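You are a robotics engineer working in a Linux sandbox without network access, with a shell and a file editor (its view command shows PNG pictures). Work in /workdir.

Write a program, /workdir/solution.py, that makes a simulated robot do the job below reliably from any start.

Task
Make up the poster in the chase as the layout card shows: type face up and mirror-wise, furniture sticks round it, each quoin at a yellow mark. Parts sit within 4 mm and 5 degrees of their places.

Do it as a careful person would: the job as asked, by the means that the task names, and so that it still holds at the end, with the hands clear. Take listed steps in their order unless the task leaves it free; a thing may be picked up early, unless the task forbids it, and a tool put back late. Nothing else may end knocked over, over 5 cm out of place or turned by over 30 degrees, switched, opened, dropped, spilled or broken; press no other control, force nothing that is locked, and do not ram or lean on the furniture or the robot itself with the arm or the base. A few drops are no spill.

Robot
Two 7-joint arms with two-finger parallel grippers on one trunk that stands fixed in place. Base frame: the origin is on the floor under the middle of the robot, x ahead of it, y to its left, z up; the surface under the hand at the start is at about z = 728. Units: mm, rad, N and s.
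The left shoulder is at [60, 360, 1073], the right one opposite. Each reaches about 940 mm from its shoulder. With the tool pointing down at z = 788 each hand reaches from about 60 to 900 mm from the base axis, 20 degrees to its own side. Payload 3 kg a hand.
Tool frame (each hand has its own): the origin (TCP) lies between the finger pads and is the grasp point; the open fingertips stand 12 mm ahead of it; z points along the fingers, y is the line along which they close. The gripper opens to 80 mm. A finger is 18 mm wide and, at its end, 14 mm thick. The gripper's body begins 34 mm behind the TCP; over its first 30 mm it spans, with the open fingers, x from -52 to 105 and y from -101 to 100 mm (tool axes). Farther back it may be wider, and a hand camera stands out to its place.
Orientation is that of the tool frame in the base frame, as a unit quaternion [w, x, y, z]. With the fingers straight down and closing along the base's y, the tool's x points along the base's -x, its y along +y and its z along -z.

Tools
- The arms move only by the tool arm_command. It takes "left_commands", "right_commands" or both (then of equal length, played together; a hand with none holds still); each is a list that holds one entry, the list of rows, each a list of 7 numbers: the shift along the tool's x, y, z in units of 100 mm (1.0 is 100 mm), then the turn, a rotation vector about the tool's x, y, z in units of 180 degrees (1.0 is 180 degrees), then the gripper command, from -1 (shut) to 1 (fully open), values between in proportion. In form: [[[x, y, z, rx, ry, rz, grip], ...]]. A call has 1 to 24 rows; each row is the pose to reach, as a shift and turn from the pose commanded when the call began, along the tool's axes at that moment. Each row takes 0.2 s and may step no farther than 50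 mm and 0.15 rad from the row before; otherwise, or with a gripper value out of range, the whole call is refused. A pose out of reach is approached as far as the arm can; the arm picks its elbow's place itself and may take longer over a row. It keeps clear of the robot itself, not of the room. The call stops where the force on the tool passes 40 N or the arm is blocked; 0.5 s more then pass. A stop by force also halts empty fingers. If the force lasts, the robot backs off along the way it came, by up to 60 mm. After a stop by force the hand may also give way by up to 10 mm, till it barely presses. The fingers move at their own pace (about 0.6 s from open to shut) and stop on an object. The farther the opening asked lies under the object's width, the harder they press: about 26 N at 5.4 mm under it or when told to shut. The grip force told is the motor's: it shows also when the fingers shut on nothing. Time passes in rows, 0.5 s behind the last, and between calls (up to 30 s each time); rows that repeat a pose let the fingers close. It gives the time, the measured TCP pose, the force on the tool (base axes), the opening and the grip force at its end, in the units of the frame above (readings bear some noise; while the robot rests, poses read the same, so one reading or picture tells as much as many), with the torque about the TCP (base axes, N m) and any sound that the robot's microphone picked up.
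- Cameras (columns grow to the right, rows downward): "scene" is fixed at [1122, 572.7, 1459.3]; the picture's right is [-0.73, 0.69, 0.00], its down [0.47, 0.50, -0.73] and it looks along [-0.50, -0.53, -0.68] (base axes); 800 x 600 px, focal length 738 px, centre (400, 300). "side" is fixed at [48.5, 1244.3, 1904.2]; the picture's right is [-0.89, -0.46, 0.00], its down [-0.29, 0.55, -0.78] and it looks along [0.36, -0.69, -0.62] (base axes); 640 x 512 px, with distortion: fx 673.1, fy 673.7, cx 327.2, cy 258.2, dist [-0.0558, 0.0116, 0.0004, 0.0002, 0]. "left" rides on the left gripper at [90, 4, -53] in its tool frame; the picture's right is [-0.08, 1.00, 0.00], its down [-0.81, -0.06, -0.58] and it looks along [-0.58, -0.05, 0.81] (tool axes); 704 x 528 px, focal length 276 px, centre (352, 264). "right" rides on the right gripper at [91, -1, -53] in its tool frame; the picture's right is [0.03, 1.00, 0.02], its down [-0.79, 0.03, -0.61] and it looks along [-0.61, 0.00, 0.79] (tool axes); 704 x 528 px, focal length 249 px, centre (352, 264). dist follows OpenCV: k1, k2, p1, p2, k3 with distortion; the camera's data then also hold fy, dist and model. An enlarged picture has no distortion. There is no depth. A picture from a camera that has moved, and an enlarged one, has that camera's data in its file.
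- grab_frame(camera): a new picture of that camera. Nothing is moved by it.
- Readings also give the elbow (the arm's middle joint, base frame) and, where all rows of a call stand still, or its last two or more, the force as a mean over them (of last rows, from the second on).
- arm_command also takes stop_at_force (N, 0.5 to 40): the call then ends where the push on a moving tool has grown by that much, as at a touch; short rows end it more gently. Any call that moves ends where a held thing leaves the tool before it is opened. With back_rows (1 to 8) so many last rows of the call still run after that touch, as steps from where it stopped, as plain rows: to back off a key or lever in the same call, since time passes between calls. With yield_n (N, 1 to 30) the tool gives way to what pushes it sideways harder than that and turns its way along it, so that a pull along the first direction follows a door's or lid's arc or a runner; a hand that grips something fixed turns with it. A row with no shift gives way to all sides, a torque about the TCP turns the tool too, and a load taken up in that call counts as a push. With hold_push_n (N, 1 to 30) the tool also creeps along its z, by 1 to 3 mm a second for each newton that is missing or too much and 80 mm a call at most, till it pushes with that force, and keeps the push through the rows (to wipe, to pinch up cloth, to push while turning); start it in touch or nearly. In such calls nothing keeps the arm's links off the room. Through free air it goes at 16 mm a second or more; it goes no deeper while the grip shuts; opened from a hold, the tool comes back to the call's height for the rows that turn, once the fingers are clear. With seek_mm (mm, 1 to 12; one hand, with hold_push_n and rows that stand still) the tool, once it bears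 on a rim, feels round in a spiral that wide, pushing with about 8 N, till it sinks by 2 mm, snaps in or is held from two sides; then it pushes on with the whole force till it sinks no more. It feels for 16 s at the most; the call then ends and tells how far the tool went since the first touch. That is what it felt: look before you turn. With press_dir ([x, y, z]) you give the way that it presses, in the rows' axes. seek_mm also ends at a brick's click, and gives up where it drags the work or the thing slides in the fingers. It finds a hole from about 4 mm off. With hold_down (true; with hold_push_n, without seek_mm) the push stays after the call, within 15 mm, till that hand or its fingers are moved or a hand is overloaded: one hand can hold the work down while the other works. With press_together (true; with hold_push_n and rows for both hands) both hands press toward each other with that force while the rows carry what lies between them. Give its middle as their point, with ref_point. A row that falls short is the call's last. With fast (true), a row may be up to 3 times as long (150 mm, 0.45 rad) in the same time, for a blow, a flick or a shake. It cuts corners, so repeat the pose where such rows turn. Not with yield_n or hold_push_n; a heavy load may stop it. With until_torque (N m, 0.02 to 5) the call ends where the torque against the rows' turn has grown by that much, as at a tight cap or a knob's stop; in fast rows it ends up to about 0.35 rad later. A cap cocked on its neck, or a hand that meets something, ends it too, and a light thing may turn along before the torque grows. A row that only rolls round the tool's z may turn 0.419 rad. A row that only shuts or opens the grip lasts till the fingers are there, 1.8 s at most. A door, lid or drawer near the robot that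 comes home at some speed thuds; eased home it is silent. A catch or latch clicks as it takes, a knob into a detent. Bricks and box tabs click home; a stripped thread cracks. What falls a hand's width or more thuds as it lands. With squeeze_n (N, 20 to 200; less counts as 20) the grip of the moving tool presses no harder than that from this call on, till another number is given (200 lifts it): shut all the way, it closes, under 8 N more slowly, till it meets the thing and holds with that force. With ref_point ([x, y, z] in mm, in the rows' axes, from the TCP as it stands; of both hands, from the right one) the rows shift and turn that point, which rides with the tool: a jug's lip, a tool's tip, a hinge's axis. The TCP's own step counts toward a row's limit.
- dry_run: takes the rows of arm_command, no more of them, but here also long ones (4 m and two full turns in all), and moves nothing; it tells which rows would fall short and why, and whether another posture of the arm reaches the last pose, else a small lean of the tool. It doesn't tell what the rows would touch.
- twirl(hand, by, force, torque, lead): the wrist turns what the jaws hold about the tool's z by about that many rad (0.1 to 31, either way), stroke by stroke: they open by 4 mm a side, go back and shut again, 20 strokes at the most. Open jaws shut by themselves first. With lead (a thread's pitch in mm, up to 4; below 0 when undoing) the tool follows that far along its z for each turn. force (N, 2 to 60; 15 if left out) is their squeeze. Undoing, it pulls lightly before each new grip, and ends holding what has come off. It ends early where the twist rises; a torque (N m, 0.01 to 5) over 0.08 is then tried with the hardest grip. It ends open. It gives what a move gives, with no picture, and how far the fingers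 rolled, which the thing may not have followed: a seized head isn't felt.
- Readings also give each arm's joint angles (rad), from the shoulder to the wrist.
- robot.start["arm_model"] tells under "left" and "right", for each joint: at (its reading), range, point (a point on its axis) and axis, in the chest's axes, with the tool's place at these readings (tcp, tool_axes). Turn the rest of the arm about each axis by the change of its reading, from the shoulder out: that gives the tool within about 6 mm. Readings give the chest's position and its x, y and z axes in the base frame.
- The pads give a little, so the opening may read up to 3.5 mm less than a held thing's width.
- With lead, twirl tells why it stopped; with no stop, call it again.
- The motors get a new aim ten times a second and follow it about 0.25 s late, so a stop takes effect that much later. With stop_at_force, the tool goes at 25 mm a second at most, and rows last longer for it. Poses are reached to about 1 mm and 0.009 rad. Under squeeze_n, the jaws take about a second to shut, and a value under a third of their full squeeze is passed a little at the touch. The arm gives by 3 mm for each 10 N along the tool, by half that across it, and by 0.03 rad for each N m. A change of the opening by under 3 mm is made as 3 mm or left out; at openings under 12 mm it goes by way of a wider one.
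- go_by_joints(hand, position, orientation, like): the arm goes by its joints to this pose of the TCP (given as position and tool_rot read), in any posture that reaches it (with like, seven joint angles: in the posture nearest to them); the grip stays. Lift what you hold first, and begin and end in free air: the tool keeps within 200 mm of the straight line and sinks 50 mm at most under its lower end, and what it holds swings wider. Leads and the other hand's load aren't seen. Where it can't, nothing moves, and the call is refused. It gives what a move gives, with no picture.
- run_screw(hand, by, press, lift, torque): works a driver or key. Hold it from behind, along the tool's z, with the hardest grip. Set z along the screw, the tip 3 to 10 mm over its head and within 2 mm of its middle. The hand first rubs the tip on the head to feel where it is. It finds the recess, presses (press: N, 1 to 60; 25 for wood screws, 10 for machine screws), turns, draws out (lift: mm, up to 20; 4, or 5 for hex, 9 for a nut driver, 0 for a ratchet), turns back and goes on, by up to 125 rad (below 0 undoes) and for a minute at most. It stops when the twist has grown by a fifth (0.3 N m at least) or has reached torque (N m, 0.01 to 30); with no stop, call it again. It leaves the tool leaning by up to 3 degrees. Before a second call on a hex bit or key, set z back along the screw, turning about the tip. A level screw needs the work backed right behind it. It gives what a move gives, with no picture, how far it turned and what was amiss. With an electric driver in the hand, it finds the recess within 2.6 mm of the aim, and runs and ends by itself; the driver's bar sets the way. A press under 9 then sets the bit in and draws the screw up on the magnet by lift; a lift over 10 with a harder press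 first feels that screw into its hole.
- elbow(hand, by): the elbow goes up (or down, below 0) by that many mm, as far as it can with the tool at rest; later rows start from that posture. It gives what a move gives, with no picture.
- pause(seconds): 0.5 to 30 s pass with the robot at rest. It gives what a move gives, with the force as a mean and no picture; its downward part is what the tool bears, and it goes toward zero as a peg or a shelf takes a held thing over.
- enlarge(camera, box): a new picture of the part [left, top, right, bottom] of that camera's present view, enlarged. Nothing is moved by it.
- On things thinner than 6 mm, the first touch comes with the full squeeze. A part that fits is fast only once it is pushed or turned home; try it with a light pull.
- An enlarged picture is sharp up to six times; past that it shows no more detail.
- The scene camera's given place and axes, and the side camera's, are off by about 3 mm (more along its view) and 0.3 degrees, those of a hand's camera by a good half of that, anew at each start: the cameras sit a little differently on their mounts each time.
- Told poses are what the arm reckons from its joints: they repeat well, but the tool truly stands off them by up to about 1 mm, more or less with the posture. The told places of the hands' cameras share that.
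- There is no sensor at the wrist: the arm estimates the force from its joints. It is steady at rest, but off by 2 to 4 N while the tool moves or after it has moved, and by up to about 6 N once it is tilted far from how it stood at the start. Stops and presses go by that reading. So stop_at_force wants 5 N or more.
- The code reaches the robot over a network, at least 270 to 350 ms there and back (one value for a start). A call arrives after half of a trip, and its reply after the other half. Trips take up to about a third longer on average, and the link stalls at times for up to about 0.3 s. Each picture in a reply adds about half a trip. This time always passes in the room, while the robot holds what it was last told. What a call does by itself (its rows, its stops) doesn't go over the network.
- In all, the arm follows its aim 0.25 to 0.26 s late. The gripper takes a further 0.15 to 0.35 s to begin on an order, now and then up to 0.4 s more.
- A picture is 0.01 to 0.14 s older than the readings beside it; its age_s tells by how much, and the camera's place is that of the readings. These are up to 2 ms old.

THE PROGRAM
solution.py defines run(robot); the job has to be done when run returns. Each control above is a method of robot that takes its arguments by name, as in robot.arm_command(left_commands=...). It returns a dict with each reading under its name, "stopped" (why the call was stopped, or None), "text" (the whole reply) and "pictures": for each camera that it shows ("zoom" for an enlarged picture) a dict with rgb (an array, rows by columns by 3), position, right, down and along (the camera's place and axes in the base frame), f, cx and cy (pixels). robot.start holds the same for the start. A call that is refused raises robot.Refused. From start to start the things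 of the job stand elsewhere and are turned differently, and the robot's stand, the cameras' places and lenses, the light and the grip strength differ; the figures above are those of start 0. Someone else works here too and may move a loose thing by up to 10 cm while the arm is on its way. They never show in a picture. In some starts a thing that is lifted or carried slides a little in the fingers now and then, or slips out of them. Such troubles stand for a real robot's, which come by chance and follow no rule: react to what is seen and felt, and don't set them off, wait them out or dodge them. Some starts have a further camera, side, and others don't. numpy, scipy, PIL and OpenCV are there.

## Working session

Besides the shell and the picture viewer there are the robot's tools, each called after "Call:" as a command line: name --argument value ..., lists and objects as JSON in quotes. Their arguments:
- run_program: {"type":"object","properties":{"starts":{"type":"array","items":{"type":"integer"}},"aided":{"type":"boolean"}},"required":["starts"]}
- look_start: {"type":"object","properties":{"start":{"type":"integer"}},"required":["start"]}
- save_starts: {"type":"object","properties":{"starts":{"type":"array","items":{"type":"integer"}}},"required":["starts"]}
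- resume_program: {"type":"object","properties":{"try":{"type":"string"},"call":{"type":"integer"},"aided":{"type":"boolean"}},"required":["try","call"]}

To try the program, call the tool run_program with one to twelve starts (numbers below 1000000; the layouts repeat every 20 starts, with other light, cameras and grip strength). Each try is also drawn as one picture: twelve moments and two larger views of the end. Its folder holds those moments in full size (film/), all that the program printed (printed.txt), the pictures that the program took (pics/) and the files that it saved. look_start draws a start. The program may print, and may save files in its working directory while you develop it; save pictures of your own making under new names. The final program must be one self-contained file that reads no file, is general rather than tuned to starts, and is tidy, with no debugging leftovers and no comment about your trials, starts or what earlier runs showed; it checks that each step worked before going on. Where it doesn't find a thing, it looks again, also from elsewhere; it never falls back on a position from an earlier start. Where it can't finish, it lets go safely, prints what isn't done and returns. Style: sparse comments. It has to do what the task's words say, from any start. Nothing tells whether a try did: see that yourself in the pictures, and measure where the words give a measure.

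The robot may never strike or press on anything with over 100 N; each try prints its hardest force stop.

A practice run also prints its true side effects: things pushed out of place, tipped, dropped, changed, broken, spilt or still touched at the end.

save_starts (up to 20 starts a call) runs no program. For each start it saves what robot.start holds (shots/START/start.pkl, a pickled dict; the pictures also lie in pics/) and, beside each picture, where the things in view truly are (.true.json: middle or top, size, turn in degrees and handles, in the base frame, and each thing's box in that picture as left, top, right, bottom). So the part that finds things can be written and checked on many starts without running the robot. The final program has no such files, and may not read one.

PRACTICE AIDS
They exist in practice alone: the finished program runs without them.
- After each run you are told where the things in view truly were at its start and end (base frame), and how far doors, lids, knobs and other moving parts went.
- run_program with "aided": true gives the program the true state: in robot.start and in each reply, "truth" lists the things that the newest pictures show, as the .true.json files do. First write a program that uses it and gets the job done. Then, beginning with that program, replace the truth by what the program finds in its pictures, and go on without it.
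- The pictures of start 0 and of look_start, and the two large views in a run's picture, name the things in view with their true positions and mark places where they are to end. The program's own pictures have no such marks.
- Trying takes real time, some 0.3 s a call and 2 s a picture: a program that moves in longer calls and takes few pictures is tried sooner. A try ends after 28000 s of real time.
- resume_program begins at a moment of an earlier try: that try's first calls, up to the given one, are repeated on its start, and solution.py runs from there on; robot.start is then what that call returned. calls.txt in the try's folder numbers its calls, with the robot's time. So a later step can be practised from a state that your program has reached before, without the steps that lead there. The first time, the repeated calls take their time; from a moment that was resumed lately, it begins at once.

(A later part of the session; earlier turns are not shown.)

```bash
cd /workdir && cat dev/p0_geometry.py dev/p1_things.py
```

```text
"""Makes up the PRINT SALE forme in the chase. Units: mm, rad, N."""
import collections
import functools
import itertools

import cv2
import numpy as np
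from scipy.spatial.transform import Rotation

X, Y, Z = np.eye(3)


# ---------------------------------------------------------------- geometry

def rot(vector):
    return cv2.Rodrigues(np.array(vector, float))[0]


def rot_z(angle):
    return rot([0, 0, angle])


def turn_between(a, b):
    axis = np.cross(a, b)
    return unit(axis) * np.arctan2(norm(axis), a @ b)


def with_on_top(up):
    return rot(turn_between(up, Z) if up[2] > -0.999 else np.pi * X)


def rotvec(matrix):
    return Rotation.from_matrix(matrix).as_rotvec()


def norm(v):
    return np.linalg.norm(v, axis=-1)


def unit(v):
    return v / (norm(v)[..., None] + 1e-12)


def wrap(angle):
    return (angle + np.pi) % (2 * np.pi) - np.pi


class Pose:
    def __init__(self, p=(0, 0, 0), R=np.eye(3)):
        self.p, self.R = np.array(p, float), np.array(R, float)

    def __matmul__(self, other):
        return Pose(self(other.p), self.R @ other.R)

    def __call__(self, points):
        return np.asarray(points, float) @ self.R.T + self.p

    def inv(self):
        return Pose(-self.R.T @ self.p, self.R.T)

    def moved(self, shift=(0, 0, 0), turn=(0, 0, 0)):
        return Pose(self.p + shift, rot(turn) @ self.R)

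    @property
    def yaw(self):
        return np.arctan2(self.R[1, 0] - self.R[0, 1], self.R[0, 0] + self.R[1, 1])


class Box:
    SIGNS = np.array(list(itertools.product((-1, 1), repeat=3)))

    def __init__(self, pose, half):
        self.pose, self.half = pose, np.array(half, float)

    @staticmethod
    def between(a, b):
        return Box(Pose(np.add(a, b) / 2), np.abs(np.subtract(b, a)) / 2)

    def at(self, pose):
        return Box(pose @ self.pose, self.half)

    def grown(self, by):
        return Box(self.pose, self.half + by)

    def corners(self):
        return self.pose(self.SIGNS * self.half)

    def hides(self, points, eye):
        start = (points - self.pose.p) @ self.pose.R
        way = (eye - points) @ self.pose.R + 1e-9
        a, b = (0.2 - self.half - start) / way, (self.half - 0.2 - start) / way
        enter, leave = np.minimum(a, b).max(1), np.maximum(a, b).min(1)
        return (enter < leave) & (leave > 0) & (enter < 1)


def separations(boxes, others):
    """For each pair of boxes and each axis that may part them: the axis, their distance and the least that parts."""
    a, b = np.broadcast_arrays(np.array([box.pose.R.T for box in boxes])[:, None],
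                               np.array([box.pose.R.T for box in others]))
    crossed = np.cross(a[:, :, :, None], b[:, :, None]).reshape(*a.shape[:2], 9, 3)
    axes = np.concatenate([a, b, np.where(norm(crossed)[..., None] > 0.01, unit(crossed), Z)], 2)
    between = np.array([box.pose.p for box in boxes])[:, None] - [box.pose.p for box in others]
    least = (np.abs(axes @ a.swapaxes(2, 3)) @ np.array([box.half for box in boxes])[:, None, :, None]
             + np.abs(axes @ b.swapaxes(2, 3)) @ np.array([box.half for box in others])[..., None])
    return axes, (axes @ between[..., None])[..., 0], least[..., 0]


def clearance(boxes, others, shifts=np.zeros(3)):
    """The least gap to the others after each of the shifts; below zero where they overlap."""
    axes, apart, least = separations(boxes, others)
    return (np.abs(apart + np.inner(shifts, axes)) - least).max(-1).min((-1, -2))


def standoff(boxes, others, way=Z):
    """Where the boxes, coming in against `way`, first meet the others; below zero if they get to their place."""
    axes, apart, least = separations(boxes, others)
    rate = axes @ way + 1e-9
    a, b = (least - apart) / rate, (-least - apart) / rate
    first, last = np.maximum(a, b).min(-1), np.minimum(a, b).max(-1)
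    return first[first > last].max(initial=-1e3)


# ---------------------------------------------------------------- the things

class Shape:
    """A solid as points on its edges, each with its tangent and the normals of its two faces."""

    def __init__(self, kind, size, blocks, outlines=(), screens=(), symmetries=(), bevel=0):
        self.kind, self.size = kind, np.array(size, float)
        self.box, self.long = Box(Pose(), self.size / 2), size[0] > 5 * size[1]
        self.blocks, self.screens = list(blocks), list(blocks) + list(screens)
        self.symmetries = [np.eye(3)] + [rot(np.pi * axis) for axis in symmetries]
        lines = []
        for block, i, s, t in itertools.product(blocks, range(3), (-1, 1), (-1, 1)):
            along, n1, n2 = np.roll(np.eye(3), -i, 0) * [[1], [s], [t]]
            a, b = block.pose(block.half * [n1 + n2 - along, n1 + n2 + along])
            lines.append((a, b, n1, n2))
        for pose, polygon in outlines:
            corners, up = pose(np.c_[polygon, np.zeros(len(polygon))]), pose.R[:, 2]
            lines += [(a, b, up, up + bevel * np.cross(unit(a - b), up))
                      for a, b in zip(corners, np.roll(corners, 1, 0))]
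        rows, spacing = [], 1 if self.long else 2.5
        for a, b, n1, n2 in lines:
            count = int(min(norm(b - a) / spacing, 2 * np.sqrt(norm(b - a))))
            rows += [(a + (b - a) * (k + 0.75) / (count + 0.5), unit(b - a), n1, n2) for k in range(count)]
        rows = np.array(rows)
        self.points, self.tangents, self.normals = rows[:, 0], rows[:, 1], rows[:, 2:]
        ends = self.long & (np.abs(self.tangents[:, 1]) > 0.9)
        self.weights = 1 + ends * 12 / size[1]
        self.crease_weights = np.where(ends, self.weights, 0.15 if bevel else 0.5)

    def uprightness(self, up):
        """1 with the right side on top, 0 on a side, -1 face down."""
        return max((turn @ up)[2] for turn in self.symmetries)

    def twins(self, pose):
        return [pose @ Pose(R=turn) for turn in self.symmetries]

    def lookalikes(self, pose):
        if self.long:
            return [pose @ Pose(shift * X) for shift in range(-28, 29, 4) if shift]
        if self.kind == "quoin" and pose.R[2, 2] < 0.7:
            return [pose @ Pose(R=rot(quarter * np.pi / 2 * X)) for quarter in (1, 2, 3)]
        return [pose @ Pose(R=rot_z(np.pi))] if len(self.symmetries) == 1 else []


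TYPE_HIGH, BODY, MEASURE, FURNITURE_HIGH = 23.3, 42.0, 139.0, 16.0

# Width of each sort and the outline of its face, seen from above; ";" starts a counter.
GLYPHS = {
    "T": (29, "-7.2,-19.5 -7.2,-11.5 -5,-11 -5,11.2 -7.1,11.2 -7.2,7.6 -13,7.6 -13,19.5 13,19.5 13,7.6 "
              "7.2,7.6 7.1,11.2 5,11.2 5,-11 7.2,-11.5 7.2,-19.5"),
    "N": (33, "-13.3,-19.5 -13.3,11 -15,11.5 -15,19.5 -4.1,19.5 -4.1,11.5 -5.6,11.1 -5.6,0 3.1,19.5 15,19.5 "
              "15,11.5 13.4,11 13.4,-11.1 15,-11.6 15,-19.5 4.1,-19.5 4.1,-11.5 5.6,-11.2 5.6,2 -4,-19.5"),
    "I": (16, "6.5,-19.5 -6.5,-19.5 -6.5,-11.6 -4.9,-11.1 -4.9,11.1 -6.5,11.6 -6.5,19.5 6.5,19.5 6.5,11.6 "
              "4.9,11.1 4.9,-11.1 6.5,-11.6"),
    "R": (31, "-14,-19.5 -14,-11.7 -12.5,-11.3 -11.8,-4 -9,-1.3 -11.5,1.4 -12.6,4.8 -12.6,11.4 -11,16 "
              "-8.7,18.1 -4.5,19.5 14,19.5 14,11.5 12.3,11.1 12.3,-11.1 14,-11.6 14,-19.5 -0.6,-19.5 "
              "-0.6,-11.7 1.7,-11.3 1.7,-3.3 -0.7,-3.3 -2.2,-5.1 -2.4,-19.5; "
              "1.5,3.2 1.5,11.3 -0.9,11.3 -2.2,9.8 -2.2,4.6 -1.2,3.3"),
    "P": (30, "-2.9,-19.5 -2.9,-11.5 0.7,-11.2 0.7,-4.4 -7.8,-3.5 -11.6,-0.8 -13.5,4.2 -13.5,10.3 -11.9,15.8 "
              "-9.7,18 -6.1,19.5 13.5,19.5 13.5,11.6 11.5,11 11.5,-11 13.4,-11.6 13.4,-19.5; "
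              "-1.6,3.2 0.8,3.3 0.8,11.3 -1.4,11.3 -2.6,10 -2.6,4.7"),
    "star": (24, "6.5,-9.5 0,-5.1 -6.5,-9.5 -4.4,-1.9 -10.4,2.8 -2.8,3.1 0,10.5 2.8,3.1 10.4,2.8 4.4,-1.9"),
    "E": (27, "-12,-19.5 -12,-3.4 -4.2,-3.4 -4,-11.2 0.4,-11.2 0.4,-2.9 -2.7,-2.2 -2.7,3.1 0.4,3.8 0.4,11.2 "
              "-4,11.2 -4.2,4.4 -12,4.4 -12,19.5 12,19.5 12,11.6 10.3,11.2 10.3,-11.2 12,-11.6 12,-19.5"),
    "L": (26, "11.5,-19.5 -11.5,-19.5 -11.5,-6.7 -4.3,-6.7 -4.2,-11.2 -0.3,-11.2 -0.3,11.1 -3.7,11.7 "
              "-3.7,19.5 11.5,19.5 11.5,11.6 9.8,11.1 9.8,-11.1 11.5,-11.6"),
    "A": (33, "15,-19.5 1.8,-19.5 1.8,-11.4 4,-10.9 3.4,-7.3 -1.7,-7.3 -2.2,-10.9 -0.1,-11.4 -0.1,-19.5 "
              "-15,-19.5 -15,-11.4 -13.5,-11 -6.7,19.5 6.9,19.5 13.5,-11 15,-11.4; -0.6,-1.6 2.6,-1.6 1,8.1"),
    "S": (29, "-2.5,-19.5 -7.6,-18.1 -10.9,-15.2 -12.9,-10.3 -12.9,-4.2 -10.8,0.8 -6.9,3.9 -0.3,6.8 0.9,8.5 "
              "0.2,10.4 -3.2,10.4 -4.1,8.2 -11.5,8.2 -11.5,16.6 -4.9,19.3 1.4,19.6 5.4,19.1 9.3,17.2 11.9,14 "
              "12.9,10.9 12.8,4.5 10.3,-0.7 7.8,-2.8 0.3,-6.3 -0.8,-8 0.2,-10 3.2,-9.8 4.1,-7.3 12.8,-7.3 "
              "12.8,-16.8 6,-19.3"),
}


def rectangle(x, y, width, height):
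    return np.array([[-1, -1], [1, -1], [1, 1], [-1, 1]]) * [width / 2, height / 2] + [x, y]


def glyph(name):
    return [np.array([pair.split(",") for pair in loop.split()], float) for loop in GLYPHS[name][1].split(";")]


def type_shape(kind, width, depth, relief, polygons, symmetries, bevel=0):
    top = TYPE_HIGH / 2
    body = Box.between([-width / 2, -depth / 2, -top], [width / 2, depth / 2, top - relief])
    face = Box.between([*polygons[0].min(0), top - relief - 0.2], [*polygons[0].max(0), top])
    outlines = [(Pose(top * Z), polygon) for polygon in polygons]
    return Shape(kind, [width, depth, TYPE_HIGH], [body], outlines, [face], symmetries, bevel)


def stick_shape(kind, width):
    size = np.array([MEASURE, width, FURNITURE_HIGH])
    return Shape(kind, size, [Box(Pose(), size / 2)], symmetries=[Z, X, Y])


def quoin_shape():
    """Two steel halves with a seam all round; only the brass nut tells the top from the bottom."""
    size, turn = np.array([52, 16, 16.3]), np.arange(12) * np.pi / 6
    seam = [(Pose(size / 2 * Z), rectangle(x, 0, 20, 1.2)) for x in (-16, 16)]
    for quarter, length in ((1, 16), (2, 52), (3, 16)):
        face = rot(quarter * np.pi / 2 * Y)
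        seam.append((Pose(size / 2 * face[:, 2], face), rectangle(0, 0, length, 1.2)))
    nut = [(Pose((size / 2 + 0.5) * Z), polygon)
           for polygon in (6.1 * np.c_[np.cos(turn), np.sin(turn)], rectangle(0, 0, 5, 5))]
    return Shape("quoin", size, [Box(Pose(), size / 2)], seam + nut, symmetries=[Z])


NUT_AND_STEEL = np.c_[np.vstack([[(4.4, 0), (0, 4.4), (-4.4, 0), (0, -4.4)], rectangle(0, 0, 22, 8)]), np.full(8, 8.6)]
SHAPES = {shape.kind: shape for shape in [
    stick_shape("wide", 21), stick_shape("narrow", 13), quoin_shape(),
    type_shape("rule", MEASURE, 6, 3, [rectangle(0, 0, MEASURE, 3)], [Z], 2),
    *(type_shape(name, GLYPHS[name][0], BODY, 2.4, glyph(name), [Z] * (name == "I")) for name in GLYPHS)]}
STOCK = [*SHAPES, "wide", "narrow", "quoin"]

# Chase frame: origin on the bed in the inner corner at foot left, x to the right, y to the head.
INNER_X, INNER_Y, WALL, WALL_HIGH, BED_HIGH, BED_RIM = 191.7, 142.1, 14.0, 16.0, 6.0, 8.0
MIDDLE = np.array([INNER_X / 2, INNER_Y / 2, 0])
MARKS = np.array([[91.7, -WALL / 2, WALL_HIGH + 0.3], [INNER_X + WALL / 2, INNER_Y / 2, WALL_HIGH + 0.3]])


def chase_shape():
    walls = [Box.between([-WALL, -WALL, 0], [0, INNER_Y + WALL, WALL_HIGH]),
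             Box.between([INNER_X, -WALL, 0], [INNER_X + WALL, INNER_Y + WALL, WALL_HIGH]),
             Box.between([0, -WALL, 0], [INNER_X, 0, WALL_HIGH]),
             Box.between([0, INNER_Y, 0], [INNER_X, INNER_Y + WALL, WALL_HIGH])]
    marks = [(Pose(MARKS[0]), rectangle(0, 0, 18, 10)), (Pose(MARKS[1]), rectangle(0, 0, 10, 18))]
    return Shape("chase", [INNER_X, INNER_Y, WALL_HIGH], walls, marks)


CHASE = chase_shape()
BED = Box.between([-WALL - BED_RIM, -WALL - BED_RIM, -BED_HIGH],
                  [INNER_X + WALL + BED_RIM, INNER_Y + WALL + BED_RIM, 0])

# Card frame: origin on the table under the middle of its front edge. It leans back and shows the chase enlarged.
CARD_FACE, CARD_SCALE = Pose([0, 0, 6], rot(np.pi / 3 * X)), 1.5
DRAWING = CARD_FACE @ Pose([-142.8, 28.9, 0])
CARD_MARKS = DRAWING(CARD_SCALE * MARKS * [1, 1, 0])


def card_shape():
    drawn = [rectangle(INNER_X / 2, INNER_Y / 2, INNER_X + rim, INNER_Y + rim) for rim in (0, 2 * WALL)]
    drawn += [rectangle(*MARKS[0, :2], 18, 10), rectangle(*MARKS[1, :2], 10, 18),
              rectangle(MARKS[0, 0], 8.5, 52, 16)]
    outlines = [(CARD_FACE, rectangle(0, 150, 420, 300))] + [(DRAWING, CARD_SCALE * p) for p in drawn]
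    board = Box.between([-211, -7, -120], [211, 302, 0]).at(CARD_FACE)
    return Shape("card", [425, 305, 264], [], outlines, [board])


CARD = card_shape()

GAP, WIDE, NARROW, RULE, QUOIN = 0.3, *(SHAPES[kind].size[1] for kind in ("wide", "narrow", "rule", "quoin"))


class Slot:
    """A part's place in the chase frame, and where it comes to lie when pushed up to the head and the left."""

    def __init__(self, name, kind, packed, play, pushes, upright=False):
        self.name, self.shape, self.pushes = name, SHAPES[kind], pushes
        self.packed = Pose([*packed, self.shape.size[2] / 2], rot_z(np.pi / 2 * upright))
        self.place = self.packed.moved([*play, 0])


def sort_slot(kind, line, before):
    x = WIDE + sum(GLYPHS[name][0] for name in before) + GLYPHS[kind][0] / 2
    y = INNER_Y - WIDE - BODY / 2 - line * (BODY + RULE)
    return Slot("sort " + kind, kind, (x, y), (GAP * (len(before) + 2), -GAP * (2 + 2 * line)), [-X, Y])


def forme(lines):
    """The slots in the order of work: head and left sticks, the type, the other sticks, the quoins."""
    middle, foot = WIDE + MEASURE / 2, INNER_Y - WIDE - 2 * BODY - RULE - NARROW
    side = WIDE + MEASURE + NARROW
    upper, lower = ([sort_slot(kind, n, line[:k]) for k, kind in enumerate(line)] for n, line in enumerate(lines))
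    return [Slot("left stick", "wide", (WIDE / 2, INNER_Y / 2), (GAP, 0), [-X], True),
            Slot("head stick", "wide", (middle, INNER_Y - WIDE / 2), (4 * GAP, -GAP), [-X, Y]),
            *upper,
            Slot("rule", "rule", (middle, INNER_Y - WIDE - BODY - RULE / 2), (4 * GAP, -3 * GAP), [-X, Y]),
            *lower,
            Slot("foot stick", "narrow", (middle + 4 * GAP, foot + NARROW / 2), (0, -5 * GAP), [-X, Y]),
            Slot("right stick", "narrow", (side - NARROW / 2, INNER_Y / 2), (7 * GAP, 0), [-X], True),
            Slot("foot quoin", "quoin", (MARKS[0, 0], foot / 2), (0, GAP + (QUOIN - foot) / 2), []),
            Slot("right quoin", "quoin", ((side + INNER_X) / 2, MARKS[1, 1]),
                 ((INNER_X - side - QUOIN) / 2 - GAP, 0), [], True)]
```

```bash
cd /workdir && cat dev/p4_bench.py
```

```text
# ---------------------------------------------------------------- what lies on the bench

NEAR = (3, 3, 0.6, 0.003, 0.003, 0.1)
CLOSE_REACH, FAR_REACH = (1.8, 1.2, 0.8, 0.8), (4, 3, 2, 1.2, 0.8, 0.8)


class Part:
    def __init__(self, kind):
        self.shape, self.pose, self.stuck = SHAPES[kind], None, 0
        self.leads, self.failed, self.shoves, self.spots = [], [], [], []

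    @property
    def box(self):
        return self.shape.box.at(self.pose)

    def lose(self):
        self.pose, self.leads = None, [self.pose]

    def resisted(self, shift):
        return any(norm(start - self.pose.p) < 3 and way @ unit(shift) > 0.9 for start, way in self.shoves)

    def twin_of(self, goal):
        """The one of the goal's symmetric twins that is turned most like this part."""
        return min(self.shape.twins(goal), key=lambda twin: norm(rotvec(twin.R @ self.pose.R.T)))

    def off(self, goal):
        return norm((self.pose.p - goal.p)[:2]), abs(rotvec(self.twin_of(goal).R @ self.pose.R.T)[2])


class Bench:
    def __init__(self):
        self.chase, self.card, self.ground, self.table = None, None, None, 728.0
        self.parts = [Part(kind) for kind in STOCK]

    def known(self, *but):
        return [part for part in self.parts if part.pose and part not in but]

    def floors(self):
        table = Box.between([0, -1500, self.table - 100], [2000, 1500, self.table])
        return [table] + ([BED.at(self.chase)] if self.chase else [])

    def fixtures(self):
        things = (CHASE, self.chase), (CARD, self.card)
        return [box.at(pose) for shape, pose in things if pose for box in shape.screens]

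    def standing(self, *but):
        return self.fixtures() + [part.box for part in self.known(*but)]

    def obstacles(self, *but):
        card = [CARD.screens[0].grown(4).at(self.card)] if self.card else []
        return self.floors() + card + self.standing(*but)

    def screens(self, *but):
        return self.fixtures() + [box.at(part.pose) for part in self.known(*but) for box in part.shape.screens]

    def screens_round(self, box, *but):
        return [other.grown(-0.5) for other in self.screens(*but)
                if norm(other.pose.p - box.pose.p) < norm(other.half) + norm(box.half) + 30]

    def exposure(self, shape, pose, views, screens):
        """Which of the points seen on a part's top are warm, and the largest share of the top in one view."""
        up = np.abs(pose.R[2]).argmax()
        points = np.array(list(itertools.product((-0.4, -0.2, 0, 0.2, 0.4), repeat=2)))
        points = pose(np.insert(points, up, 0.5 * np.sign(pose.R[2, up]), 1) * shape.size)
        seen = [view.warm(points)[view.open_to(points, screens)] for view in views]
        return np.concatenate(seen), max(map(len, seen)) / len(points)

    def belief(self, shape, pose, views, screens):
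        warm, share = self.exposure(shape, pose, views, screens)
        if share < 0.4 or (shape.long and warm.mean() < 0.7):
            return 0.0
        nut = nut_seen(pose, views, screens) if shape.kind == "quoin" else 0
        return support(shape, pose, views, screens) + min(0.1 * nut, 0.3 * nut)

    def chase_in(self, views, screens=()):
        screens = [*screens, *(part.box for part in self.known())]
        chase = fit(CHASE, self.chase, views, (1, 1, 0.7, 0.001, 0.001, 0.005), screens=screens)
        LOG("   chase", chase([95, 70, 0]) - self.chase([95, 70, 0]), "%.2f" % support(CHASE, chase, views, screens), level=2)  #DBG
        return chase if support(CHASE, chase, views, screens) > 0.45 else None

    def refit_chase(self, view, screens=()):
        """Shifts the chase, and all in it, to where this hand sees it in its present posture."""
        chase = self.chase_in([view], screens)
        if chase:
            for part in self.known():
                part.pose = chase @ self.chase.inv() @ part.pose if self.in_chase(part.pose) else part.pose
            self.chase = chase
        return bool(chase)

    def align(self, views):
        """Makes the views agree with each other on the chase; false if none shows it where it was."""
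        seen = [self.chase_in([view]) for view in views]
        for view, chase in zip(views, seen):
            view.camera = self.chase @ chase.inv() @ view.camera if chase else view.camera
        return any(seen)

    def in_chase(self, pose):
        x, y, _ = self.chase.inv()(pose.p)
        return 0 < x < INNER_X and 0 < y < INNER_Y

    def settled(self, shape, pose):
        """The nearest pose that lies flat on the table or the bed."""
        axis, level = np.abs(pose.R[2]).argmax(), self.chase.p[2] if self.in_chase(pose) else self.table
        return pose.moved((level + shape.size[axis] / 2 - pose.p[2]) * Z,
                          turn_between(pose.R[:, axis] * np.sign(pose.R[2, axis]), Z))

    def lies_flat(self, part):
        flat = part.shape.box.at(self.settled(part.shape, part.pose))
        return np.abs(flat.corners() - part.box.corners())[:, 2].max() < 2.5

    def stands(self, part):
        return self.lies_flat(part) and part.shape.uprightness(part.pose.R[2]) > 0.9

    def refresh(self, views, centre, radius, doubted=None):
        """Measures anew the parts round `centre` that the views show well; those not there count as lost."""
        for part in self.known():
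            shape = part.shape
            if (norm(part.pose.p - centre) > radius + shape.size[0] / 2
                    or self.exposure(shape, part.pose, views, self.screens_round(part.box, part))[1] < 0.7):
                continue
            start = self.settled(shape, part.pose) if self.lies_flat(part) else part.pose
            part.lose()
            rated = [self.rate(shape, start, views, NEAR, reaches) for reaches in (CLOSE_REACH, FAR_REACH)]
            guesses = [(pose, FAR_REACH) for pose in shape.lookalikes(start) if self.has_room(shape, pose)]
            if max(entry[0] for entry in rated) < 0.82:
                guesses += [(start.moved(rot_z(start.yaw + k * np.pi / 4) @ X * off), CLOSE_REACH)
                            for k in range(8) for off in ((3, 5.5, 8) if part is doubted else (3,))]
            rated += [self.rate(shape, pose, views, NEAR, reaches, -0.04) for pose, reaches in guesses]
            rated = [(belief - 0.03 * max(self.overlap(shape, pose) - 1, 0), shape, pose) for belief, _, pose in rated]
            self.adopt([part], rated, 0.68 if part is doubted else 0.55, 4)
            LOG("   refresh", shape.kind, np.array([r[0] for r in rated[:2]]), "%.2f" % max([r[0] for r in rated[2:]], default=0), part.pose and part.pose.p - start.p, level=1 if max(rated[0][0], rated[1][0]) < 0.72 else 3)  #DBG

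    def rate(self, shape, pose, views, freedom, reaches=FAR_REACH, bonus=0.0):
        screens = self.screens_round(shape.box.at(pose))
        pose = fit(shape, pose, views, freedom, reaches, screens)
        return self.belief(shape, pose, views, screens) + bonus, shape, pose

    def adopt(self, parts, rated, least, overlap=2.0):
        """Gives the lost ones among the parts the best rated poses for which there is room."""
        for belief, shape, pose in sorted(rated, key=lambda entry: -entry[0]):
            lost = [part for part in parts if part.shape is shape and not part.pose]
            if lost and belief > least and self.has_room(shape, pose, overlap):
                lost[0].pose = pose
                lost[0].belief = belief  #DBG

    def overlap(self, shape, pose):
        return -clearance([shape.box.at(pose)], self.floors() + self.standing())

    def has_room(self, shape, pose, overlap=2.0):
        return self.overlap(shape, pose) < overlap

    def sightings(self, shape, up, views):
        """Rated poses, anywhere in the views, that lie flat on the table or the bed with direction `up` on top."""
        guesses = []
        for view in views:
            for score, pose in search(shape, up, view, view.on_level(view.extent / 2, self.table + 2), 260, 8):
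                level = self.chase.p[2] if self.in_chase(pose) else self.table
                pose.p = view.on_level(view.project(pose.p), level + np.abs(up) @ shape.size / 2)
                if score > 0.6 and self.has_room(shape, pose, 4):
                    guesses.append((score, pose))
        return [self.rate(shape, pose.moved(turn=half * Z), views, FLAT)
                for _, pose in sorted(guesses, key=lambda entry: -entry[0])[:12] for half in (0, np.pi)]

    def scan(self, views):
        """Looks for the lost parts that stand face up. The rule comes last: any long edge left over resembles it."""
        for kinds, least in ((set(SHAPES) - {"rule"}, 0.62), ({"rule"}, 0.5)):
            shapes = dict.fromkeys(part.shape for part in self.parts if not part.pose and part.shape.kind in kinds)
            rated = [entry for shape in shapes for entry in self.sightings(shape, Z, views)]
            self.adopt(self.parts, [(belief, shape, self.settled(shape, pose)) for belief, shape, pose in rated], least)

    def suspects(self, shape, views):
        rated = [entry for up in attitudes(shape, 1, 1) for entry in self.sightings(shape, up, views)]
        return [pose for belief, _, pose in sorted(rated, key=lambda entry: -entry[0])[:8] if belief > 0.45]

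    def scan_tumbled(self, part, lead, views):
        """Rates poses near the lead, any way up, also tilted or on top of other things; adopts a clear match."""
        def weigh(pose):
            # Lying flat is likelier than lying tilted, and a bare side is more easily matched than the face.
            bonus = 0.07 * shape.uprightness(pose.R[2]) - 0.06
            free = self.rate(shape, pose, views, FREE, (5, 4, 4, 3, 2, 1.5, 1, 0.8), bonus)
            flat = self.rate(shape, self.settled(shape, free[2]), views, FLAT, CLOSE_REACH, bonus + 0.06)
            return [entry for entry in (free, flat) if self.has_room(*entry[1:], 2.5)]

        shape, centre = part.shape, lead.p
        screens, rated = self.screens_round(Box(Pose(centre), [130] * 3)), weigh(lead)
        for ups, seen_by, radius in ((attitudes(shape, 1, 1), views, 130), (attitudes(shape, 2, 3), views[:1], 60),
                                     (attitudes(shape, 2, 3), views[1:], 60)):
            guesses = []
            for up, view, level in itertools.product(ups, seen_by, (3, 24)):
                for score, pose in search(shape, up, view, np.r_[centre[:2], self.table + level], radius, 4):
                    if self.has_room(shape, pose, 9) and self.exposure(shape, pose, [view], ())[0].any():
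                        guesses.append((score, pose, view))
            for _, pose, view in sorted(guesses, key=lambda entry: -entry[0])[:30]:
                along = [pose.moved(unit(view.camera.p - pose.p) * lift) for lift in range(-12, 13, 3)]
                rated += weigh(max(along, key=lambda guess: support(shape, guess, views, screens, slack=1.5)))
            for (_, _, pose), turn in itertools.product(sorted(rated, key=lambda entry: -entry[0])[:2], QUARTER_TURNS):
                if np.abs(np.abs(turn) @ shape.size - shape.size).max() < 9:
                    rated += weigh(pose @ Pose(R=turn))
            LOG("   tumbled", shape.kind, np.sort([r[0] for r in rated])[::-1][:4], level=2)  #DBG
            self.adopt([part], rated, 0.76, 2.5)
            if part.pose:
                break
        return rated


QUARTER_TURNS = Rotation.create_group("O").as_matrix()


def attitudes(shape, extent, most):
    """Directions in a part that may point up: those to lattice points with at most `most` coordinates off zero."""
    ups = []
    for point in itertools.product(range(-extent, extent + 1), repeat=3):
        up = unit(np.array(point) * [0.3 if shape.long else 1, 1, 1])
        fresh = all(other @ turn @ up < 0.995 for other in ups for turn in shape.symmetries)
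        if fresh and 0 < np.count_nonzero(point) <= most and np.abs(up) @ shape.size < 70:
            ups.append(up)
    return ups
```

```bash
cd /workdir && cat dev/p6_job.py
```

```text
# ---------------------------------------------------------------- the job

IN_HAND, ASKEW = (3, 0.4, 3, 0.01, 0.2, 0.015), (3, 3, 3, 0.1, 0.2, 0.05)
NEARLY = (14, 0.3)


def square(centre, half_x, half_y=None):
    return centre + np.c_[rectangle(0, 0, 2 * half_x, 2 * (half_y or half_x)), np.zeros(4)]


class Compositor:
    def __init__(self, robot):
        self.arms = [Arm(robot, "left"), Arm(robot, "right")]
        self.bench, self.slots = Bench(), []
        self.tries, self.in_doubt = collections.Counter(), False

    # -- getting about

    def cruising_height(self, arm, poses):
        obstacles, heights = self.bench.obstacles(), []
        for tool in poses:
            boxes = arm.boxes(tool, max(arm.opening, arm.width), 7)
            if arm.load:
                boxes.append(arm.load.shape.box.grown(7).at((tool @ arm.hold).moved(-4 * Z)))
            lowest = min(box.corners()[:, 2].min() for box in boxes)
            heights.append(tool.p[2] + max(standoff(boxes, obstacles), self.bench.table + 25 - lowest))
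        return max(heights)

    def travel(self, arm, target):
        """Up, across and down, as low as is clear, bending toward the robot where the card is in the way."""
        for other in self.arms:
            if other is not arm and not other.load and target is not arm.home:
                self.park(other)
        start, routes = arm.aim, []
        straight = arm.line(start, target, 30)
        for bend in (0, 50, 100, 170):
            middle = straight[len(straight) // 2].moved(-bend * X)
            poses = [start, *arm.line(start, middle, 20), *arm.line(middle, target, 20)]
            height = self.cruising_height(arm, poses)
            routes.append((max(height, min(start.p[2], target.p[2])) + 0.15 * bend, height, middle))
        _, height, middle = min(routes, key=lambda route: route[0])
        raised = [pose.moved(max(height - pose.p[2], 0) * Z) for pose in (start, middle, target)]
        arm.go(*raised, target, step=22 if arm.load else 45)

    def park(self, arm):
        if norm(arm.aim.p - arm.home.p) > 20:
            self.travel(arm, arm.home)
        if arm.wound_up():
            LOG("unwind", arm.name, arm.joints)  #DBG
            arm.unwind()

    def overlook(self, arm, eye, yaw, tip, points):
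        """A picture of the points from `eye`, with the camera tipped down by `tip`; None if out of reach."""
        tool = tool_pose((0, 0, 0), yaw, rot_z(yaw) @ Y * tip)
        tool = tool.moved(eye - tool(arm.mount.p))
        if not arm.reaches(tool) or self.cruising_height(arm, [tool]) > tool.p[2]:
            return None
        arm.opening = 80
        self.travel(arm, tool)
        return arm.look(points)

    def look_round(self, centre, radius, height=200):
        """Pictures of the surroundings of `centre` from three sides."""
        centre, views = np.r_[centre[:2], self.bench.table + 10], []
        arm = min(self.arms, key=lambda arm: norm(centre - arm.shoulder) + 0.3 * norm(centre - arm.aim.p))
        for x, y in ((-30, 100), (-110, 0), (-30, -100)):
            eyes = ((centre + [x - back, y * arm.side, height], 0.25 - back / 400) for back in (0, 50, 100, 160))
            looks = (self.overlook(arm, eye, 0, tip, square(centre, radius)) for eye, tip in eyes)
            views += itertools.islice(filter(None, looks), 1)
        if not views:
            raise Setback("no hand can look there")
        if norm(centre - self.bench.chase(MIDDLE)) < 150 and not self.bench.align(views):
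            self.find_chase(views)
        return views

    # -- the first look round

    def sweep(self, arm, shift=0):
        """Pictures that cover this arm's half of the bench."""
        table, views = self.bench.table, []
        for far, y in ((0, 390), (1, 390), (1, 120), (0, 120)):
            y = arm.side * (y + shift)
            eye, middle = [(480, 610)[far] - abs(shift), y, table + 350], [(470, 740)[far], y, table]
            views.append(self.overlook(arm, eye, 0, (0.45, 0.1)[far], square(middle, 170, 240)))
        return [view for view in views if view]

    def find_chase(self, views):
        found = [find_marked(CHASE, MARKS, view, self.bench.table + BED_HIGH, 0.002) for view in views]
        score, pose = max(found, key=lambda pair: pair[0])
        LOG("chase", score, pose and pose.p, level=2)  #DBG
        if score > 0.55:
            self.bench.chase, self.bench.table = pose, pose.p[2] - BED_HIGH

    def study_card(self, arm):
        bench = self.bench
        for x, y in ((570, 0), (570, 130), (570, -130), (500, 0), (640, 60), (640, -60)):
            eye = np.array([x, bench.card.p[1] if bench.card else y, bench.table + 310])
            view = self.overlook(arm, eye, 0, -0.45, square([x + 300, y, bench.table], 3000))
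            score, pose = find_marked(CARD, CARD_MARKS, view, bench.table, 0.01)
            LOG("card", score, pose and pose.p, level=2)  #DBG
            if score > 0.55:
                view = arm.look(pose(CARD.points))
                bench.card = fit(CARD, pose, [view], (2, 2, 2, 0.005, 0.005, 0.01))
                lines = read_card(bench.card, view)
                if lines:
                    self.slots = forme(lines)
                    return
        raise Setback("the layout card could not be read")

    def calibrate(self, arm, views):
        """Sees the chase from three sides and touches its bed, to learn how the camera sits on this hand."""
        bench = self.bench
        middle, close = bench.chase(MIDDLE), []
        for turn in (0, 1.4, 2.8):
            yaw = bench.chase.yaw + np.pi / 2 - arm.side * turn
            eye = middle + rot_z(yaw) @ [-75, 0, 165]
            close.append(self.overlook(arm, eye, yaw, 0.1, BED.grown(12).at(bench.chase).corners()))
        close = [view for view in close if view]
        if not close:
            raise Setback(f"the {arm.name} hand can't look at the chase")
        touch = tool_pose(middle + TIP * Z, bench.chase.yaw + np.pi / 2 - arm.side * np.pi / 2)
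        arm.opening = 40
        self.travel(arm, touch.moved(24 * Z))
        if not any(arm.feel(touch.moved(height * Z), 0.7) for height in (8, -7, -22)):
            raise Setback("the bed of the chase was not felt")
        floor = arm.pose.p[2] - TIP
        arm.go(arm.aim.moved(40 * Z))
        chase, correction = calibrate(bench.chase, close, views, floor)
        if support(CHASE, chase, close) < 0.68:
            raise Setback(f"the {arm.name} hand's pictures of the chase do not agree")
        bench.chase, bench.table, arm.correction = chase, chase.p[2] - BED_HIGH, arm.correction @ correction
        patch = np.vstack([square(middle, 30), square(middle, 15)])
        arm.grey[:] = np.median([view.colours(patch) for view in close], (0, 1))
        LOG("calibrated", arm.name, "%.2f %.2f" % (floor, floor - middle[2]), bench.chase.p, correction.p, 1000 * rotvec(correction.R), "%.2f" % support(CHASE, bench.chase, close), len(close))  #DBG

    def survey(self):
        self.recover()
        for arm in self.arms:
            self.park(arm)
        for shift in (0, -70, 70):
            sweeps = {arm: self.sweep(arm, shift) for arm in self.arms}
            self.find_chase(sum(sweeps.values(), []))
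            if self.bench.chase:
                break
        else:
            raise Setback("the chase was not found")
        self.study_card(self.arms[1])
        for arm in reversed(self.arms):
            self.calibrate(arm, sweeps[arm])
        for views in sweeps.values():
            self.bench.scan(views)
        corners = np.vstack([box.corners() for box in [BED.at(self.bench.chase)] + [p.box for p in self.bench.known()]])
        self.bench.ground = cv2.convexHull(corners[:, :2].astype(np.float32))

    # -- handling one part

    def pick(self, arm, part, grasp):
        bench, before = self.bench, part.pose
        if arm.wound_up():
            self.park(arm)
        arm.opening = 80
        self.travel(arm, (before @ grasp.approach).moved(42 * Z))
        bench.refresh([arm.look(part.box.grown([45, 45, 5]).corners())], before.p, 70)
        if not part.pose or norm(part.pose.p - before.p) > 8 or norm(rotvec(part.pose.R @ before.R.T)) > 0.2:
            raise Setback(f"the {part.shape.kind} has moved")
        part.failed.append(grasp)
        tool, opening = part.pose @ grasp.approach, opening_for(arm, part, grasp, bench.obstacles(part), 0.5)
        if not opening:
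            raise Setback(f"no room for the fingers at the {part.shape.kind}")
        back = -tool.R[:, 2]
        above = tool.moved(back * (standoff(arm.boxes(tool, 0, 6)[:2], [part.box], back)))
        above = above.moved(back * max(bench.table + TYPE_HIGH + TIP + 4 - above.p[2], 0) / back[2])
        arm.grip(opening)
        arm.go(above.moved(8 * back), above, step=12)
        arm.rebase()
        if arm.feel(tool) and norm(arm.pose.p - tool.p) > 1.5:
            part.lose()
            raise Setback(f"the fingers met something at the {part.shape.kind}")
        if not arm.clasp(grasp.width) or norm(arm.pose.p - tool.p) > 3:
            arm.grip(opening)
            part.lose()
            raise Setback(f"the {part.shape.kind} is not in the fingers")
        LOG("   gripped", arm.width - grasp.width, arm.pose.p - tool.p, level=2)  #DBG
        arm.load, arm.hold, part.pose = part, grasp.tool.inv(), None
        arm.go(arm.aim.moved(20 * Z), step=7)
        part.failed.clear()

    def refit_hold(self, arm, view):
        """Measures how the part sits in the fingers: it may have slid or swung."""
        shape, held, rated = arm.load.shape, arm.pose @ arm.hold, []
        slips = [(swing * Y, slide) for swing in (0, 0.04, -0.04, 0.15, -0.15, 0.35, -0.35)
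                 for slide in (4 * Z, *np.outer(range(-8, 9, 4), X))]
        # Only a thick part can hang askew between the pads, and then it does so clearly.
        if arm.span > 10:
            slips += [(roll * X, sink * Z) for roll in (0.1, -0.1, 0.2, -0.2, 0.3, -0.3) for sink in (0, 3)]
        for turn, slide in slips:
            guess = arm.pose @ Pose(slide + 8 * Z, rot(turn)) @ Pose(-8 * Z) @ arm.hold
            pose = fit(shape, guess, [view], ASKEW if turn[0] else IN_HAND, (3, 3, 2, 1.2, 0.8, 0.8), axes=arm.pose.R)
            turned = rotvec(pose.R @ held.R.T) @ arm.pose.R
            doubt = 0.004 * norm(pose.p - held.p) + 0.15 * norm(turned) + 0.06 * bool(turn[0])
            if not turn[0] or abs(turned[0]) > 0.08:
                rated.append((support(shape, pose, [view]) - doubt, visible_edges(shape, pose, view)[3].sum(), pose))
        # A pose that shows few edges is matched more easily, and counts for less.
        score, _, pose = max(rated, key=lambda entry: entry[0] * entry[1] ** 0.4)
        LOG("   hold %.2f" % score, len(rated), (arm.pose.inv() @ pose).p - arm.hold.p, 100 * rotvec((arm.pose.inv() @ pose).R @ arm.hold.R.T), level=1 if score < 0.75 or norm(pose.p - arm.pose(arm.hold.p)) > 2.5 else 2)  #DBG
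        if score < 0.5 or not arm.holds():
            raise Setback(f"the {shape.kind} is not seen in the fingers")
        arm.hold = arm.pose.inv() @ pose

    def hover(self, arm, goal):
        """Carries the part over the goal and measures both in one picture; gives the goal as seen from there."""
        bench, box, chase = self.bench, arm.load.shape.box, self.bench.chase
        tool = entry_for(arm.load.shape, goal, bench.standing())[0] @ arm.hold.inv()
        self.travel(arm, tool.moved((self.cruising_height(arm, [tool]) - tool.p[2]) * Z))
        view = arm.look(np.vstack([box.grown(10).at(arm.pose @ arm.hold).corners(), square(goal.p, 70)]))
        self.refit_hold(arm, view)
        if bench.in_chase(goal) and not bench.refit_chase(view, [box.grown(1).at(arm.pose @ arm.hold)]):
            raise Setback("the chase is not where it was")
        return bench.chase @ chase.inv() @ goal

    def lower(self, arm, pose):
        """Lets the held part down to the pose; false if it catches on the way."""
        tool = pose @ arm.hold.inv()
        boxes = [arm.load.shape.box.grown(4).at(pose)] + arm.boxes(tool, arm.span, 3)
        clear = max(standoff(boxes, self.bench.obstacles()), 3)
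        arm.go(tool.moved(max(arm.aim.p[2] - tool.p[2], clear + 6) * Z), step=10)
        arm.go(tool.moved((clear + 6) * Z), tool.moved(clear * Z), step=4)
        arm.rebase()
        arm.feel(tool)
        return arm.pose.p[2] < tool.p[2] + 1.8

    def set_down(self, arm, goal, pushes=()):
        """Puts the held part at the goal, pushing it up to its neighbours in the given chase directions."""
        bench, part = self.bench, arm.load
        for aside in (0, 0.6, -0.6, 1.2, -1.2):
            goal = self.hover(arm, goal)
            rest = dipped(arm, arm.hold.inv(), arm.span, goal, bench.obstacles())
            entries = [entry_for(part.shape, rest, bench.standing(), wanted) for wanted in (2, 3.5)]
            heights = [release_height(arm, arm.hold.inv(), arm.span, entry, rest, bench.obstacles())
                       for entry, _ in entries]
            wider = int(heights[1] < heights[0] - 2)
            (entry, gap), height = entries[wider], heights[wider]
            LOG("   entry", (entry.p - goal.p) @ bench.chase.R, "gap %.1f height %.1f" % (gap, height), level=2)  #DBG
            if gap < -0.3 or height > 20:
                raise Setback(f"no way in for the {part.shape.kind}")
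            entry = entry.moved(bench.chase.R @ [aside, -aside, height])
            if self.lower(arm, entry):
                break
            LOG("   caught", aside, arm.pose(arm.hold.p) - entry.p)  #DBG
        else:
            raise Setback(f"the {part.shape.kind} does not go down")
        tool = entry @ arm.hold.inv()
        for push in pushes:
            way = bench.chase.R @ push
            tool = tool.moved(((goal.p - entry.p) @ way - 0.3) * way)
            # Pressed across the line of the jaws, the part would swing in them.
            pressed = tool.moved((0.6 + 1.1 * abs(way @ tool.R[:, 1])) * way)
            arm.go(pressed, pressed, tool, step=1.2)
        part.pose, arm.load = bench.settled(part.shape, arm.pose @ arm.hold), None
        arm.grip(arm.span + 4)
        self.withdraw(arm, part)

    def withdraw(self, arm, part):
        """Lifts the hand off the part and checks how it and its neighbours lie."""
        arm.go(arm.aim.moved(20 * Z), step=7)
        arm.opening = 80
        arm.go(arm.aim.moved(35 * Z), step=12)
        view = arm.look(np.vstack([part.box.grown(20).corners(), square(part.pose.p, 80)]))
        if self.bench.in_chase(part.pose):
            self.bench.refit_chase(view)
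        self.bench.refresh([view], part.pose.p, 80, part)

    # -- putting things right

    def lay_aside(self, arm):
        bench, part, tool = self.bench, arm.load, arm.hold.inv()
        up = attitude_for(bench, arm, part.shape, tool, arm.span)[1]
        pose = spot_for(bench, self.arms, arm, part, tool, arm.span, up, arm.pose @ arm.hold)
        LOG("   aside", part.shape.kind, up, pose and pose.p)  #DBG
        if not pose:
            raise Setback(f"no free place for the {part.shape.kind}")
        part.spots.append(pose.p[:2])
        self.set_down(arm, pose)

    def let_go(self, arm):
        """Lowers the held part by feel, over free ground if the arm gets there."""
        for spot in free_spots(self.bench, arm.load, arm.home.p)[:1]:
            self.attempt(self.travel, arm, tool_pose([*spot, self.bench.table + 90], 0))
        room = -standoff(arm.boxes(arm.aim, arm.span + 6, 3), self.bench.obstacles())
        arm.feel(arm.aim.moved(-room * Z))
        arm.unload()
        arm.grip(arm.span + 6)
        arm.go(arm.aim.moved(55 * Z), step=10)

    def hand_over(self, part, giver, first, pose, taker, second):
        self.pick(giver, part, first)
        self.travel(giver, pose @ first.tool)
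        self.refit_hold(giver, giver.look(part.shape.box.grown(30).at(pose).corners()))
        tool = giver.pose @ giver.hold @ second.tool
        taker.opening = 80
        try:
            self.travel(taker, tool.moved([0, 180 * taker.side, 90]))
            taker.go(tool @ Pose(-45 * Z), step=15)
            view = taker.look(part.shape.box.grown(30).at(pose).corners())
            tool = fit(part.shape, giver.pose @ giver.hold, [view], (2, 2, 2, 0.02, 0.02, 0.02),
                       screens=giver.boxes(giver.pose, giver.width, 1)) @ second.tool
            LOG("   handover", tool.p - (giver.pose @ giver.hold @ second.tool).p)  #DBG
            taker.grip(second.width + 16)
            if taker.feel(tool) or not taker.clasp(second.width):
                taker.grip(second.width + 16)
                raise Setback(f"the {part.shape.kind} was not handed over")
            giver.load, taker.load, taker.hold = None, part, second.tool.inv()
            giver.grip(first.width + 16)
        finally:
            free = giver if taker.load else taker
            free.move(free.aim @ Pose(-45 * Z), free.aim.moved([0, 180 * free.side, 90]), step=12)
            self.park(free)

    def slide(self, part, goal, arm, path, press):
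        arm.opening = 0
        self.travel(arm, path[0].moved(36 * Z))
        arm.go(path[0].moved(28 * Z), step=4)
        arm.rebase()
        arm.feel(path[0].moved(-3 * press * Z))
        short = arm.pose.p[2] - path[0].p[2]
        if abs(short) > 1.5 + press:
            part.lose()
            raise Setback(f"the {part.shape.kind} is not where the fingers felt for it")
        LOG("   slide", part.shape.kind, goal.p - part.pose.p, "press", press, "short %.1f" % short, yaw_and_lean(path[0])[1])  #DBG
        part.shoves.append((part.pose.p, unit(goal.p - part.pose.p)))
        part.pose, self.in_doubt = goal, True
        arm.move(*(pose.moved((short - press) * Z) for pose in path), step=1.5 + norm(path[-1].p - path[0].p) / 20)
        self.withdraw(arm, part)

    def rearrange(self, part):
        """Brings a part that is in the way, has toppled or can't be gripped a step nearer to standing free."""
        bench, arms = self.bench, self.arms
        rolled = part.shape.long and part.shape.uprightness(part.pose.R[2]) < 0.7
        if rolled and (plan := plan_handover(bench, arms, part)):
            return self.hand_over(part, *plan)
        loose, gaps = self.loose(), {other: clearance([part.box], [other.box]) for other in bench.known(part)}
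        neighbours = [other for other, gap in gaps.items() if gap < (60 if other in loose else 10)]
        for other in [part] + sorted(neighbours, key=lambda other: (other not in loose, gaps[other])):
            if plan := plan_aside(bench, arms, other):
                return self.pick(plan[0], other, plan[1])
            if other in loose and (plan := plan_freeing(bench, arms, other)):
                return self.slide(other, *plan)
        part.stuck += 1
        part.lose()
        raise Setback(f"no way to take hold of the {part.shape.kind}")

    def leads(self, part, turn):
        """Where to look for a lost part: where it was last, in the chase, and at whatever resembles it from afar."""
        bench = self.bench
        yield from part.leads
        if turn > 1 or not part.leads:
            for arm in self.arms:
                views = [] if part.pose else self.sweep(arm, (0, -70, 70)[turn % 3])
                bench.scan(views)
                yield from bench.suspects(part.shape, [] if part.pose else views)
            yield bench.chase @ Pose(MIDDLE + 10 * Z)

    def hunt(self, part):
        bench, turn, visits, rated = self.bench, self.tries[self.hunt, part], [], []
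        for lead in self.leads(part, turn):
            if not part.pose and all(norm((lead.p - centre)[:2]) > 70 for centre, _ in visits):
                visits.append((lead.p, self.look_round(lead.p, 170, (260, 200, 160)[turn % 3])))
                rated += bench.scan_tumbled(part, lead, visits[-1][1])
        bench.adopt([part], rated, 0.66 if turn == 1 else 0.55, 2.5)
        LOG("   found", len(visits), part.pose and ("%.2f" % part.belief, part.pose.p - bench.table * Z, part.pose.R[2]))  #DBG
        for centre, views in visits:
            bench.refresh(views, centre, 110)
        if part.pose:
            self.tries[self.hunt, part] = 0

    def recover(self):
        for arm in self.arms:
            if arm.load and not arm.holds():
                arm.unload()
            if arm.aim.p[2] < self.bench.table + 75:
                arm.move(arm.aim.moved(40 * Z), step=8)
            if arm.cramped:
                arm.move(arm.aim.moved((arm.home.p[2] - arm.aim.p[2]) * (Z - 0.2 * X)), step=22)
                arm.unwind()

    # -- the forme

    def occupant(self, slot, distance=3.2, angle=0.065):
        place = self.bench.chase @ slot.place
        for part in self.bench.known():
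            close = np.less(part.off(place), (distance, angle)).all()
            if part.shape is slot.shape and close and self.bench.stands(part):
                return part
        return None

    def open_slots(self):
        return [slot for slot in self.slots if not self.occupant(slot)]

    def loose(self):
        return [part for part in self.bench.known(*map(self.occupant, self.slots)) if part.stuck < 5]

    def strays(self):
        """The loose parts that do not stand face up on the table, the topmost first."""
        return sorted((part for part in self.loose() if self.bench.in_chase(part.pose) or not self.bench.stands(part)),
                      key=lambda part: -part.pose.p[2])

    def crowding(self, slot):
        """The filled slots whose parts leave too little room in this one."""
        filled = [other for other in self.slots if self.occupant(other)]
        entry, gap = entry_for(slot.shape, self.bench.chase @ slot.packed, self.bench.standing(*self.loose()))
        return [other for other in filled if gap < min(0.35 + 0.2 * self.tries[self.fill, slot], 1.4)
                and clearance([slot.shape.box.at(entry)], [self.occupant(other).box]) < gap + 0.4]

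    def nudge(self, slot, part):
        bench = self.bench
        off = (slot.packed.p + 0.8 * sum(slot.pushes) - bench.chase.inv()(part.pose.p)) * [1, 1, 0]
        most = bench.chase.R @ (off * (np.abs(off) == np.abs(off).max()))
        plan = (plan_push(bench, self.arms, part, most) or plan_draw(bench, self.arms, part, bench.chase.R @ off)
                or plan_draw(bench, self.arms, part, most / 2))
        if not plan:
            raise Setback(f"no room for the fingers on the {slot.name}")
        self.slide(part, *plan)

    def fill(self, slot):
        bench, short = self.bench, shortfall(self.bench, slot)
        goal = bench.chase @ slot.packed.moved(-short * Y)
        parts = [part for part in self.loose() if part.shape is slot.shape]
        parts = [part for part in parts if part in self.strays()] or parts
        if entry_for(slot.shape, goal, bench.standing(*parts))[1] < -0.3:
            raise Setback(f"no room for the {slot.name}")
        plans = [(plan, part) for part in parts if (plan := plan_setting(bench, self.arms, part, goal))]
        if not plans:
            return self.rearrange(parts[self.tries[self.fill, slot] % len(parts)])
        (_, arm, grasp, goal), part = min(plans, key=lambda entry: entry[0][0])
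        LOG(slot.name, arm.name, "short %.1f" % short, grasp.tool.p, part.pose.p.round(), level=2)  #DBG
        self.pick(arm, part, grasp)
        self.set_down(arm, goal, slot.pushes)
        LOG("   set", slot.name, part.pose and (bench.chase.inv()(part.pose.p) - slot.packed.p), part.pose and "%.3f" % part.off(goal)[1], level=2)  #DBG
        if short > 1 and part.pose:
            self.nudge(slot, part)
        if not self.occupant(slot):
            raise Setback(f"the {slot.name} is not seen in its place")

    def inspect(self):
        middle = self.bench.chase(MIDDLE)
        self.bench.refresh(self.look_round(middle, 140, 170), middle, 130)

    def chores(self):
        """What is left to do, the most pressing first, each as (tries allowed, action, its arguments...)."""
        bench, loose = self.bench, self.loose()
        for arm in self.arms:
            if arm.load:
                yield from ((2, self.lay_aside, arm), (np.inf, self.let_go, arm))
            else:
                del self.tries[self.lay_aside, arm]
        lost = [part for part in bench.parts if not part.pose]
        yield from ((1, self.hunt, part) for part in lost)
        if self.in_doubt:
            yield np.inf, self.inspect
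        slots = [slot for slot in self.open_slots()
                 if self.tries[self.fill, slot] < 12 and any(part.shape is slot.shape for part in loose)]
        strays = self.strays()
        if [part.shape for part in strays] == [slot.shape for slot in slots[:1]]:
            strays = []
        yield from ((12, self.rearrange, part) for part in strays if not bench.stands(part))
        yield from ((4, self.nudge, slot, near) for slot in self.open_slots() if (near := self.occupant(slot, *NEARLY)))
        yield from ((6, self.rearrange, part) for part in strays)
        yield from ((4, self.hunt, part) for part in lost)
        for slot in slots[:1]:
            yield from ((2, self.nudge, other, self.occupant(other)) for other in self.crowding(slot))
            yield np.inf, self.fill, slot

    def attempt(self, action, *arguments):
        try:
            action(*arguments)
        except Exception as mishap:
            if not isinstance(mishap, Setback): LOG("BUG", __import__("traceback").format_exc()); print("BUG")  #DBG
            print(f"Setback: {mishap}")
            LOG("SETBACK", str(mishap)[:90])  #DBG
            return False
        return True

    def work(self):
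        surveyed = any(self.attempt(self.survey) for _ in range(3))
        for _ in range(150 * surveyed):
            chore = next((chore[1:] for chore in self.chores() if self.tries[chore[1:]] < chore[0]), None)
            if not chore:
                break
            self.tries[chore] += 1
            LOG("CHORE", chore[0].__name__, [getattr(a, "name", None) or a.shape.kind for a in chore[1:]], self.tries[chore], level=1 + (chore[0] == self.fill and self.tries[chore] == 1))  #DBG
            done = self.attempt(*chore)
            surprised = not done or any(self.occupant(slot, *NEARLY) for slot in self.open_slots())
            self.in_doubt = chore[0] != self.inspect and (self.in_doubt or surprised or not self.open_slots())
            if not done:
                self.attempt(self.recover)
        self.attempt(self.recover)
        for arm in self.arms:
            if arm.load:
                self.attempt(self.let_go, arm)
            self.attempt(self.park, arm)
        left = [slot.name for slot in self.open_slots()] if surveyed else ["the whole forme"]
        print("Not done: " + ", ".join(left) if left else "The forme is made up.")
        LOG("open", left)  #DBG


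def run(robot):
    Compositor(robot).work()
```

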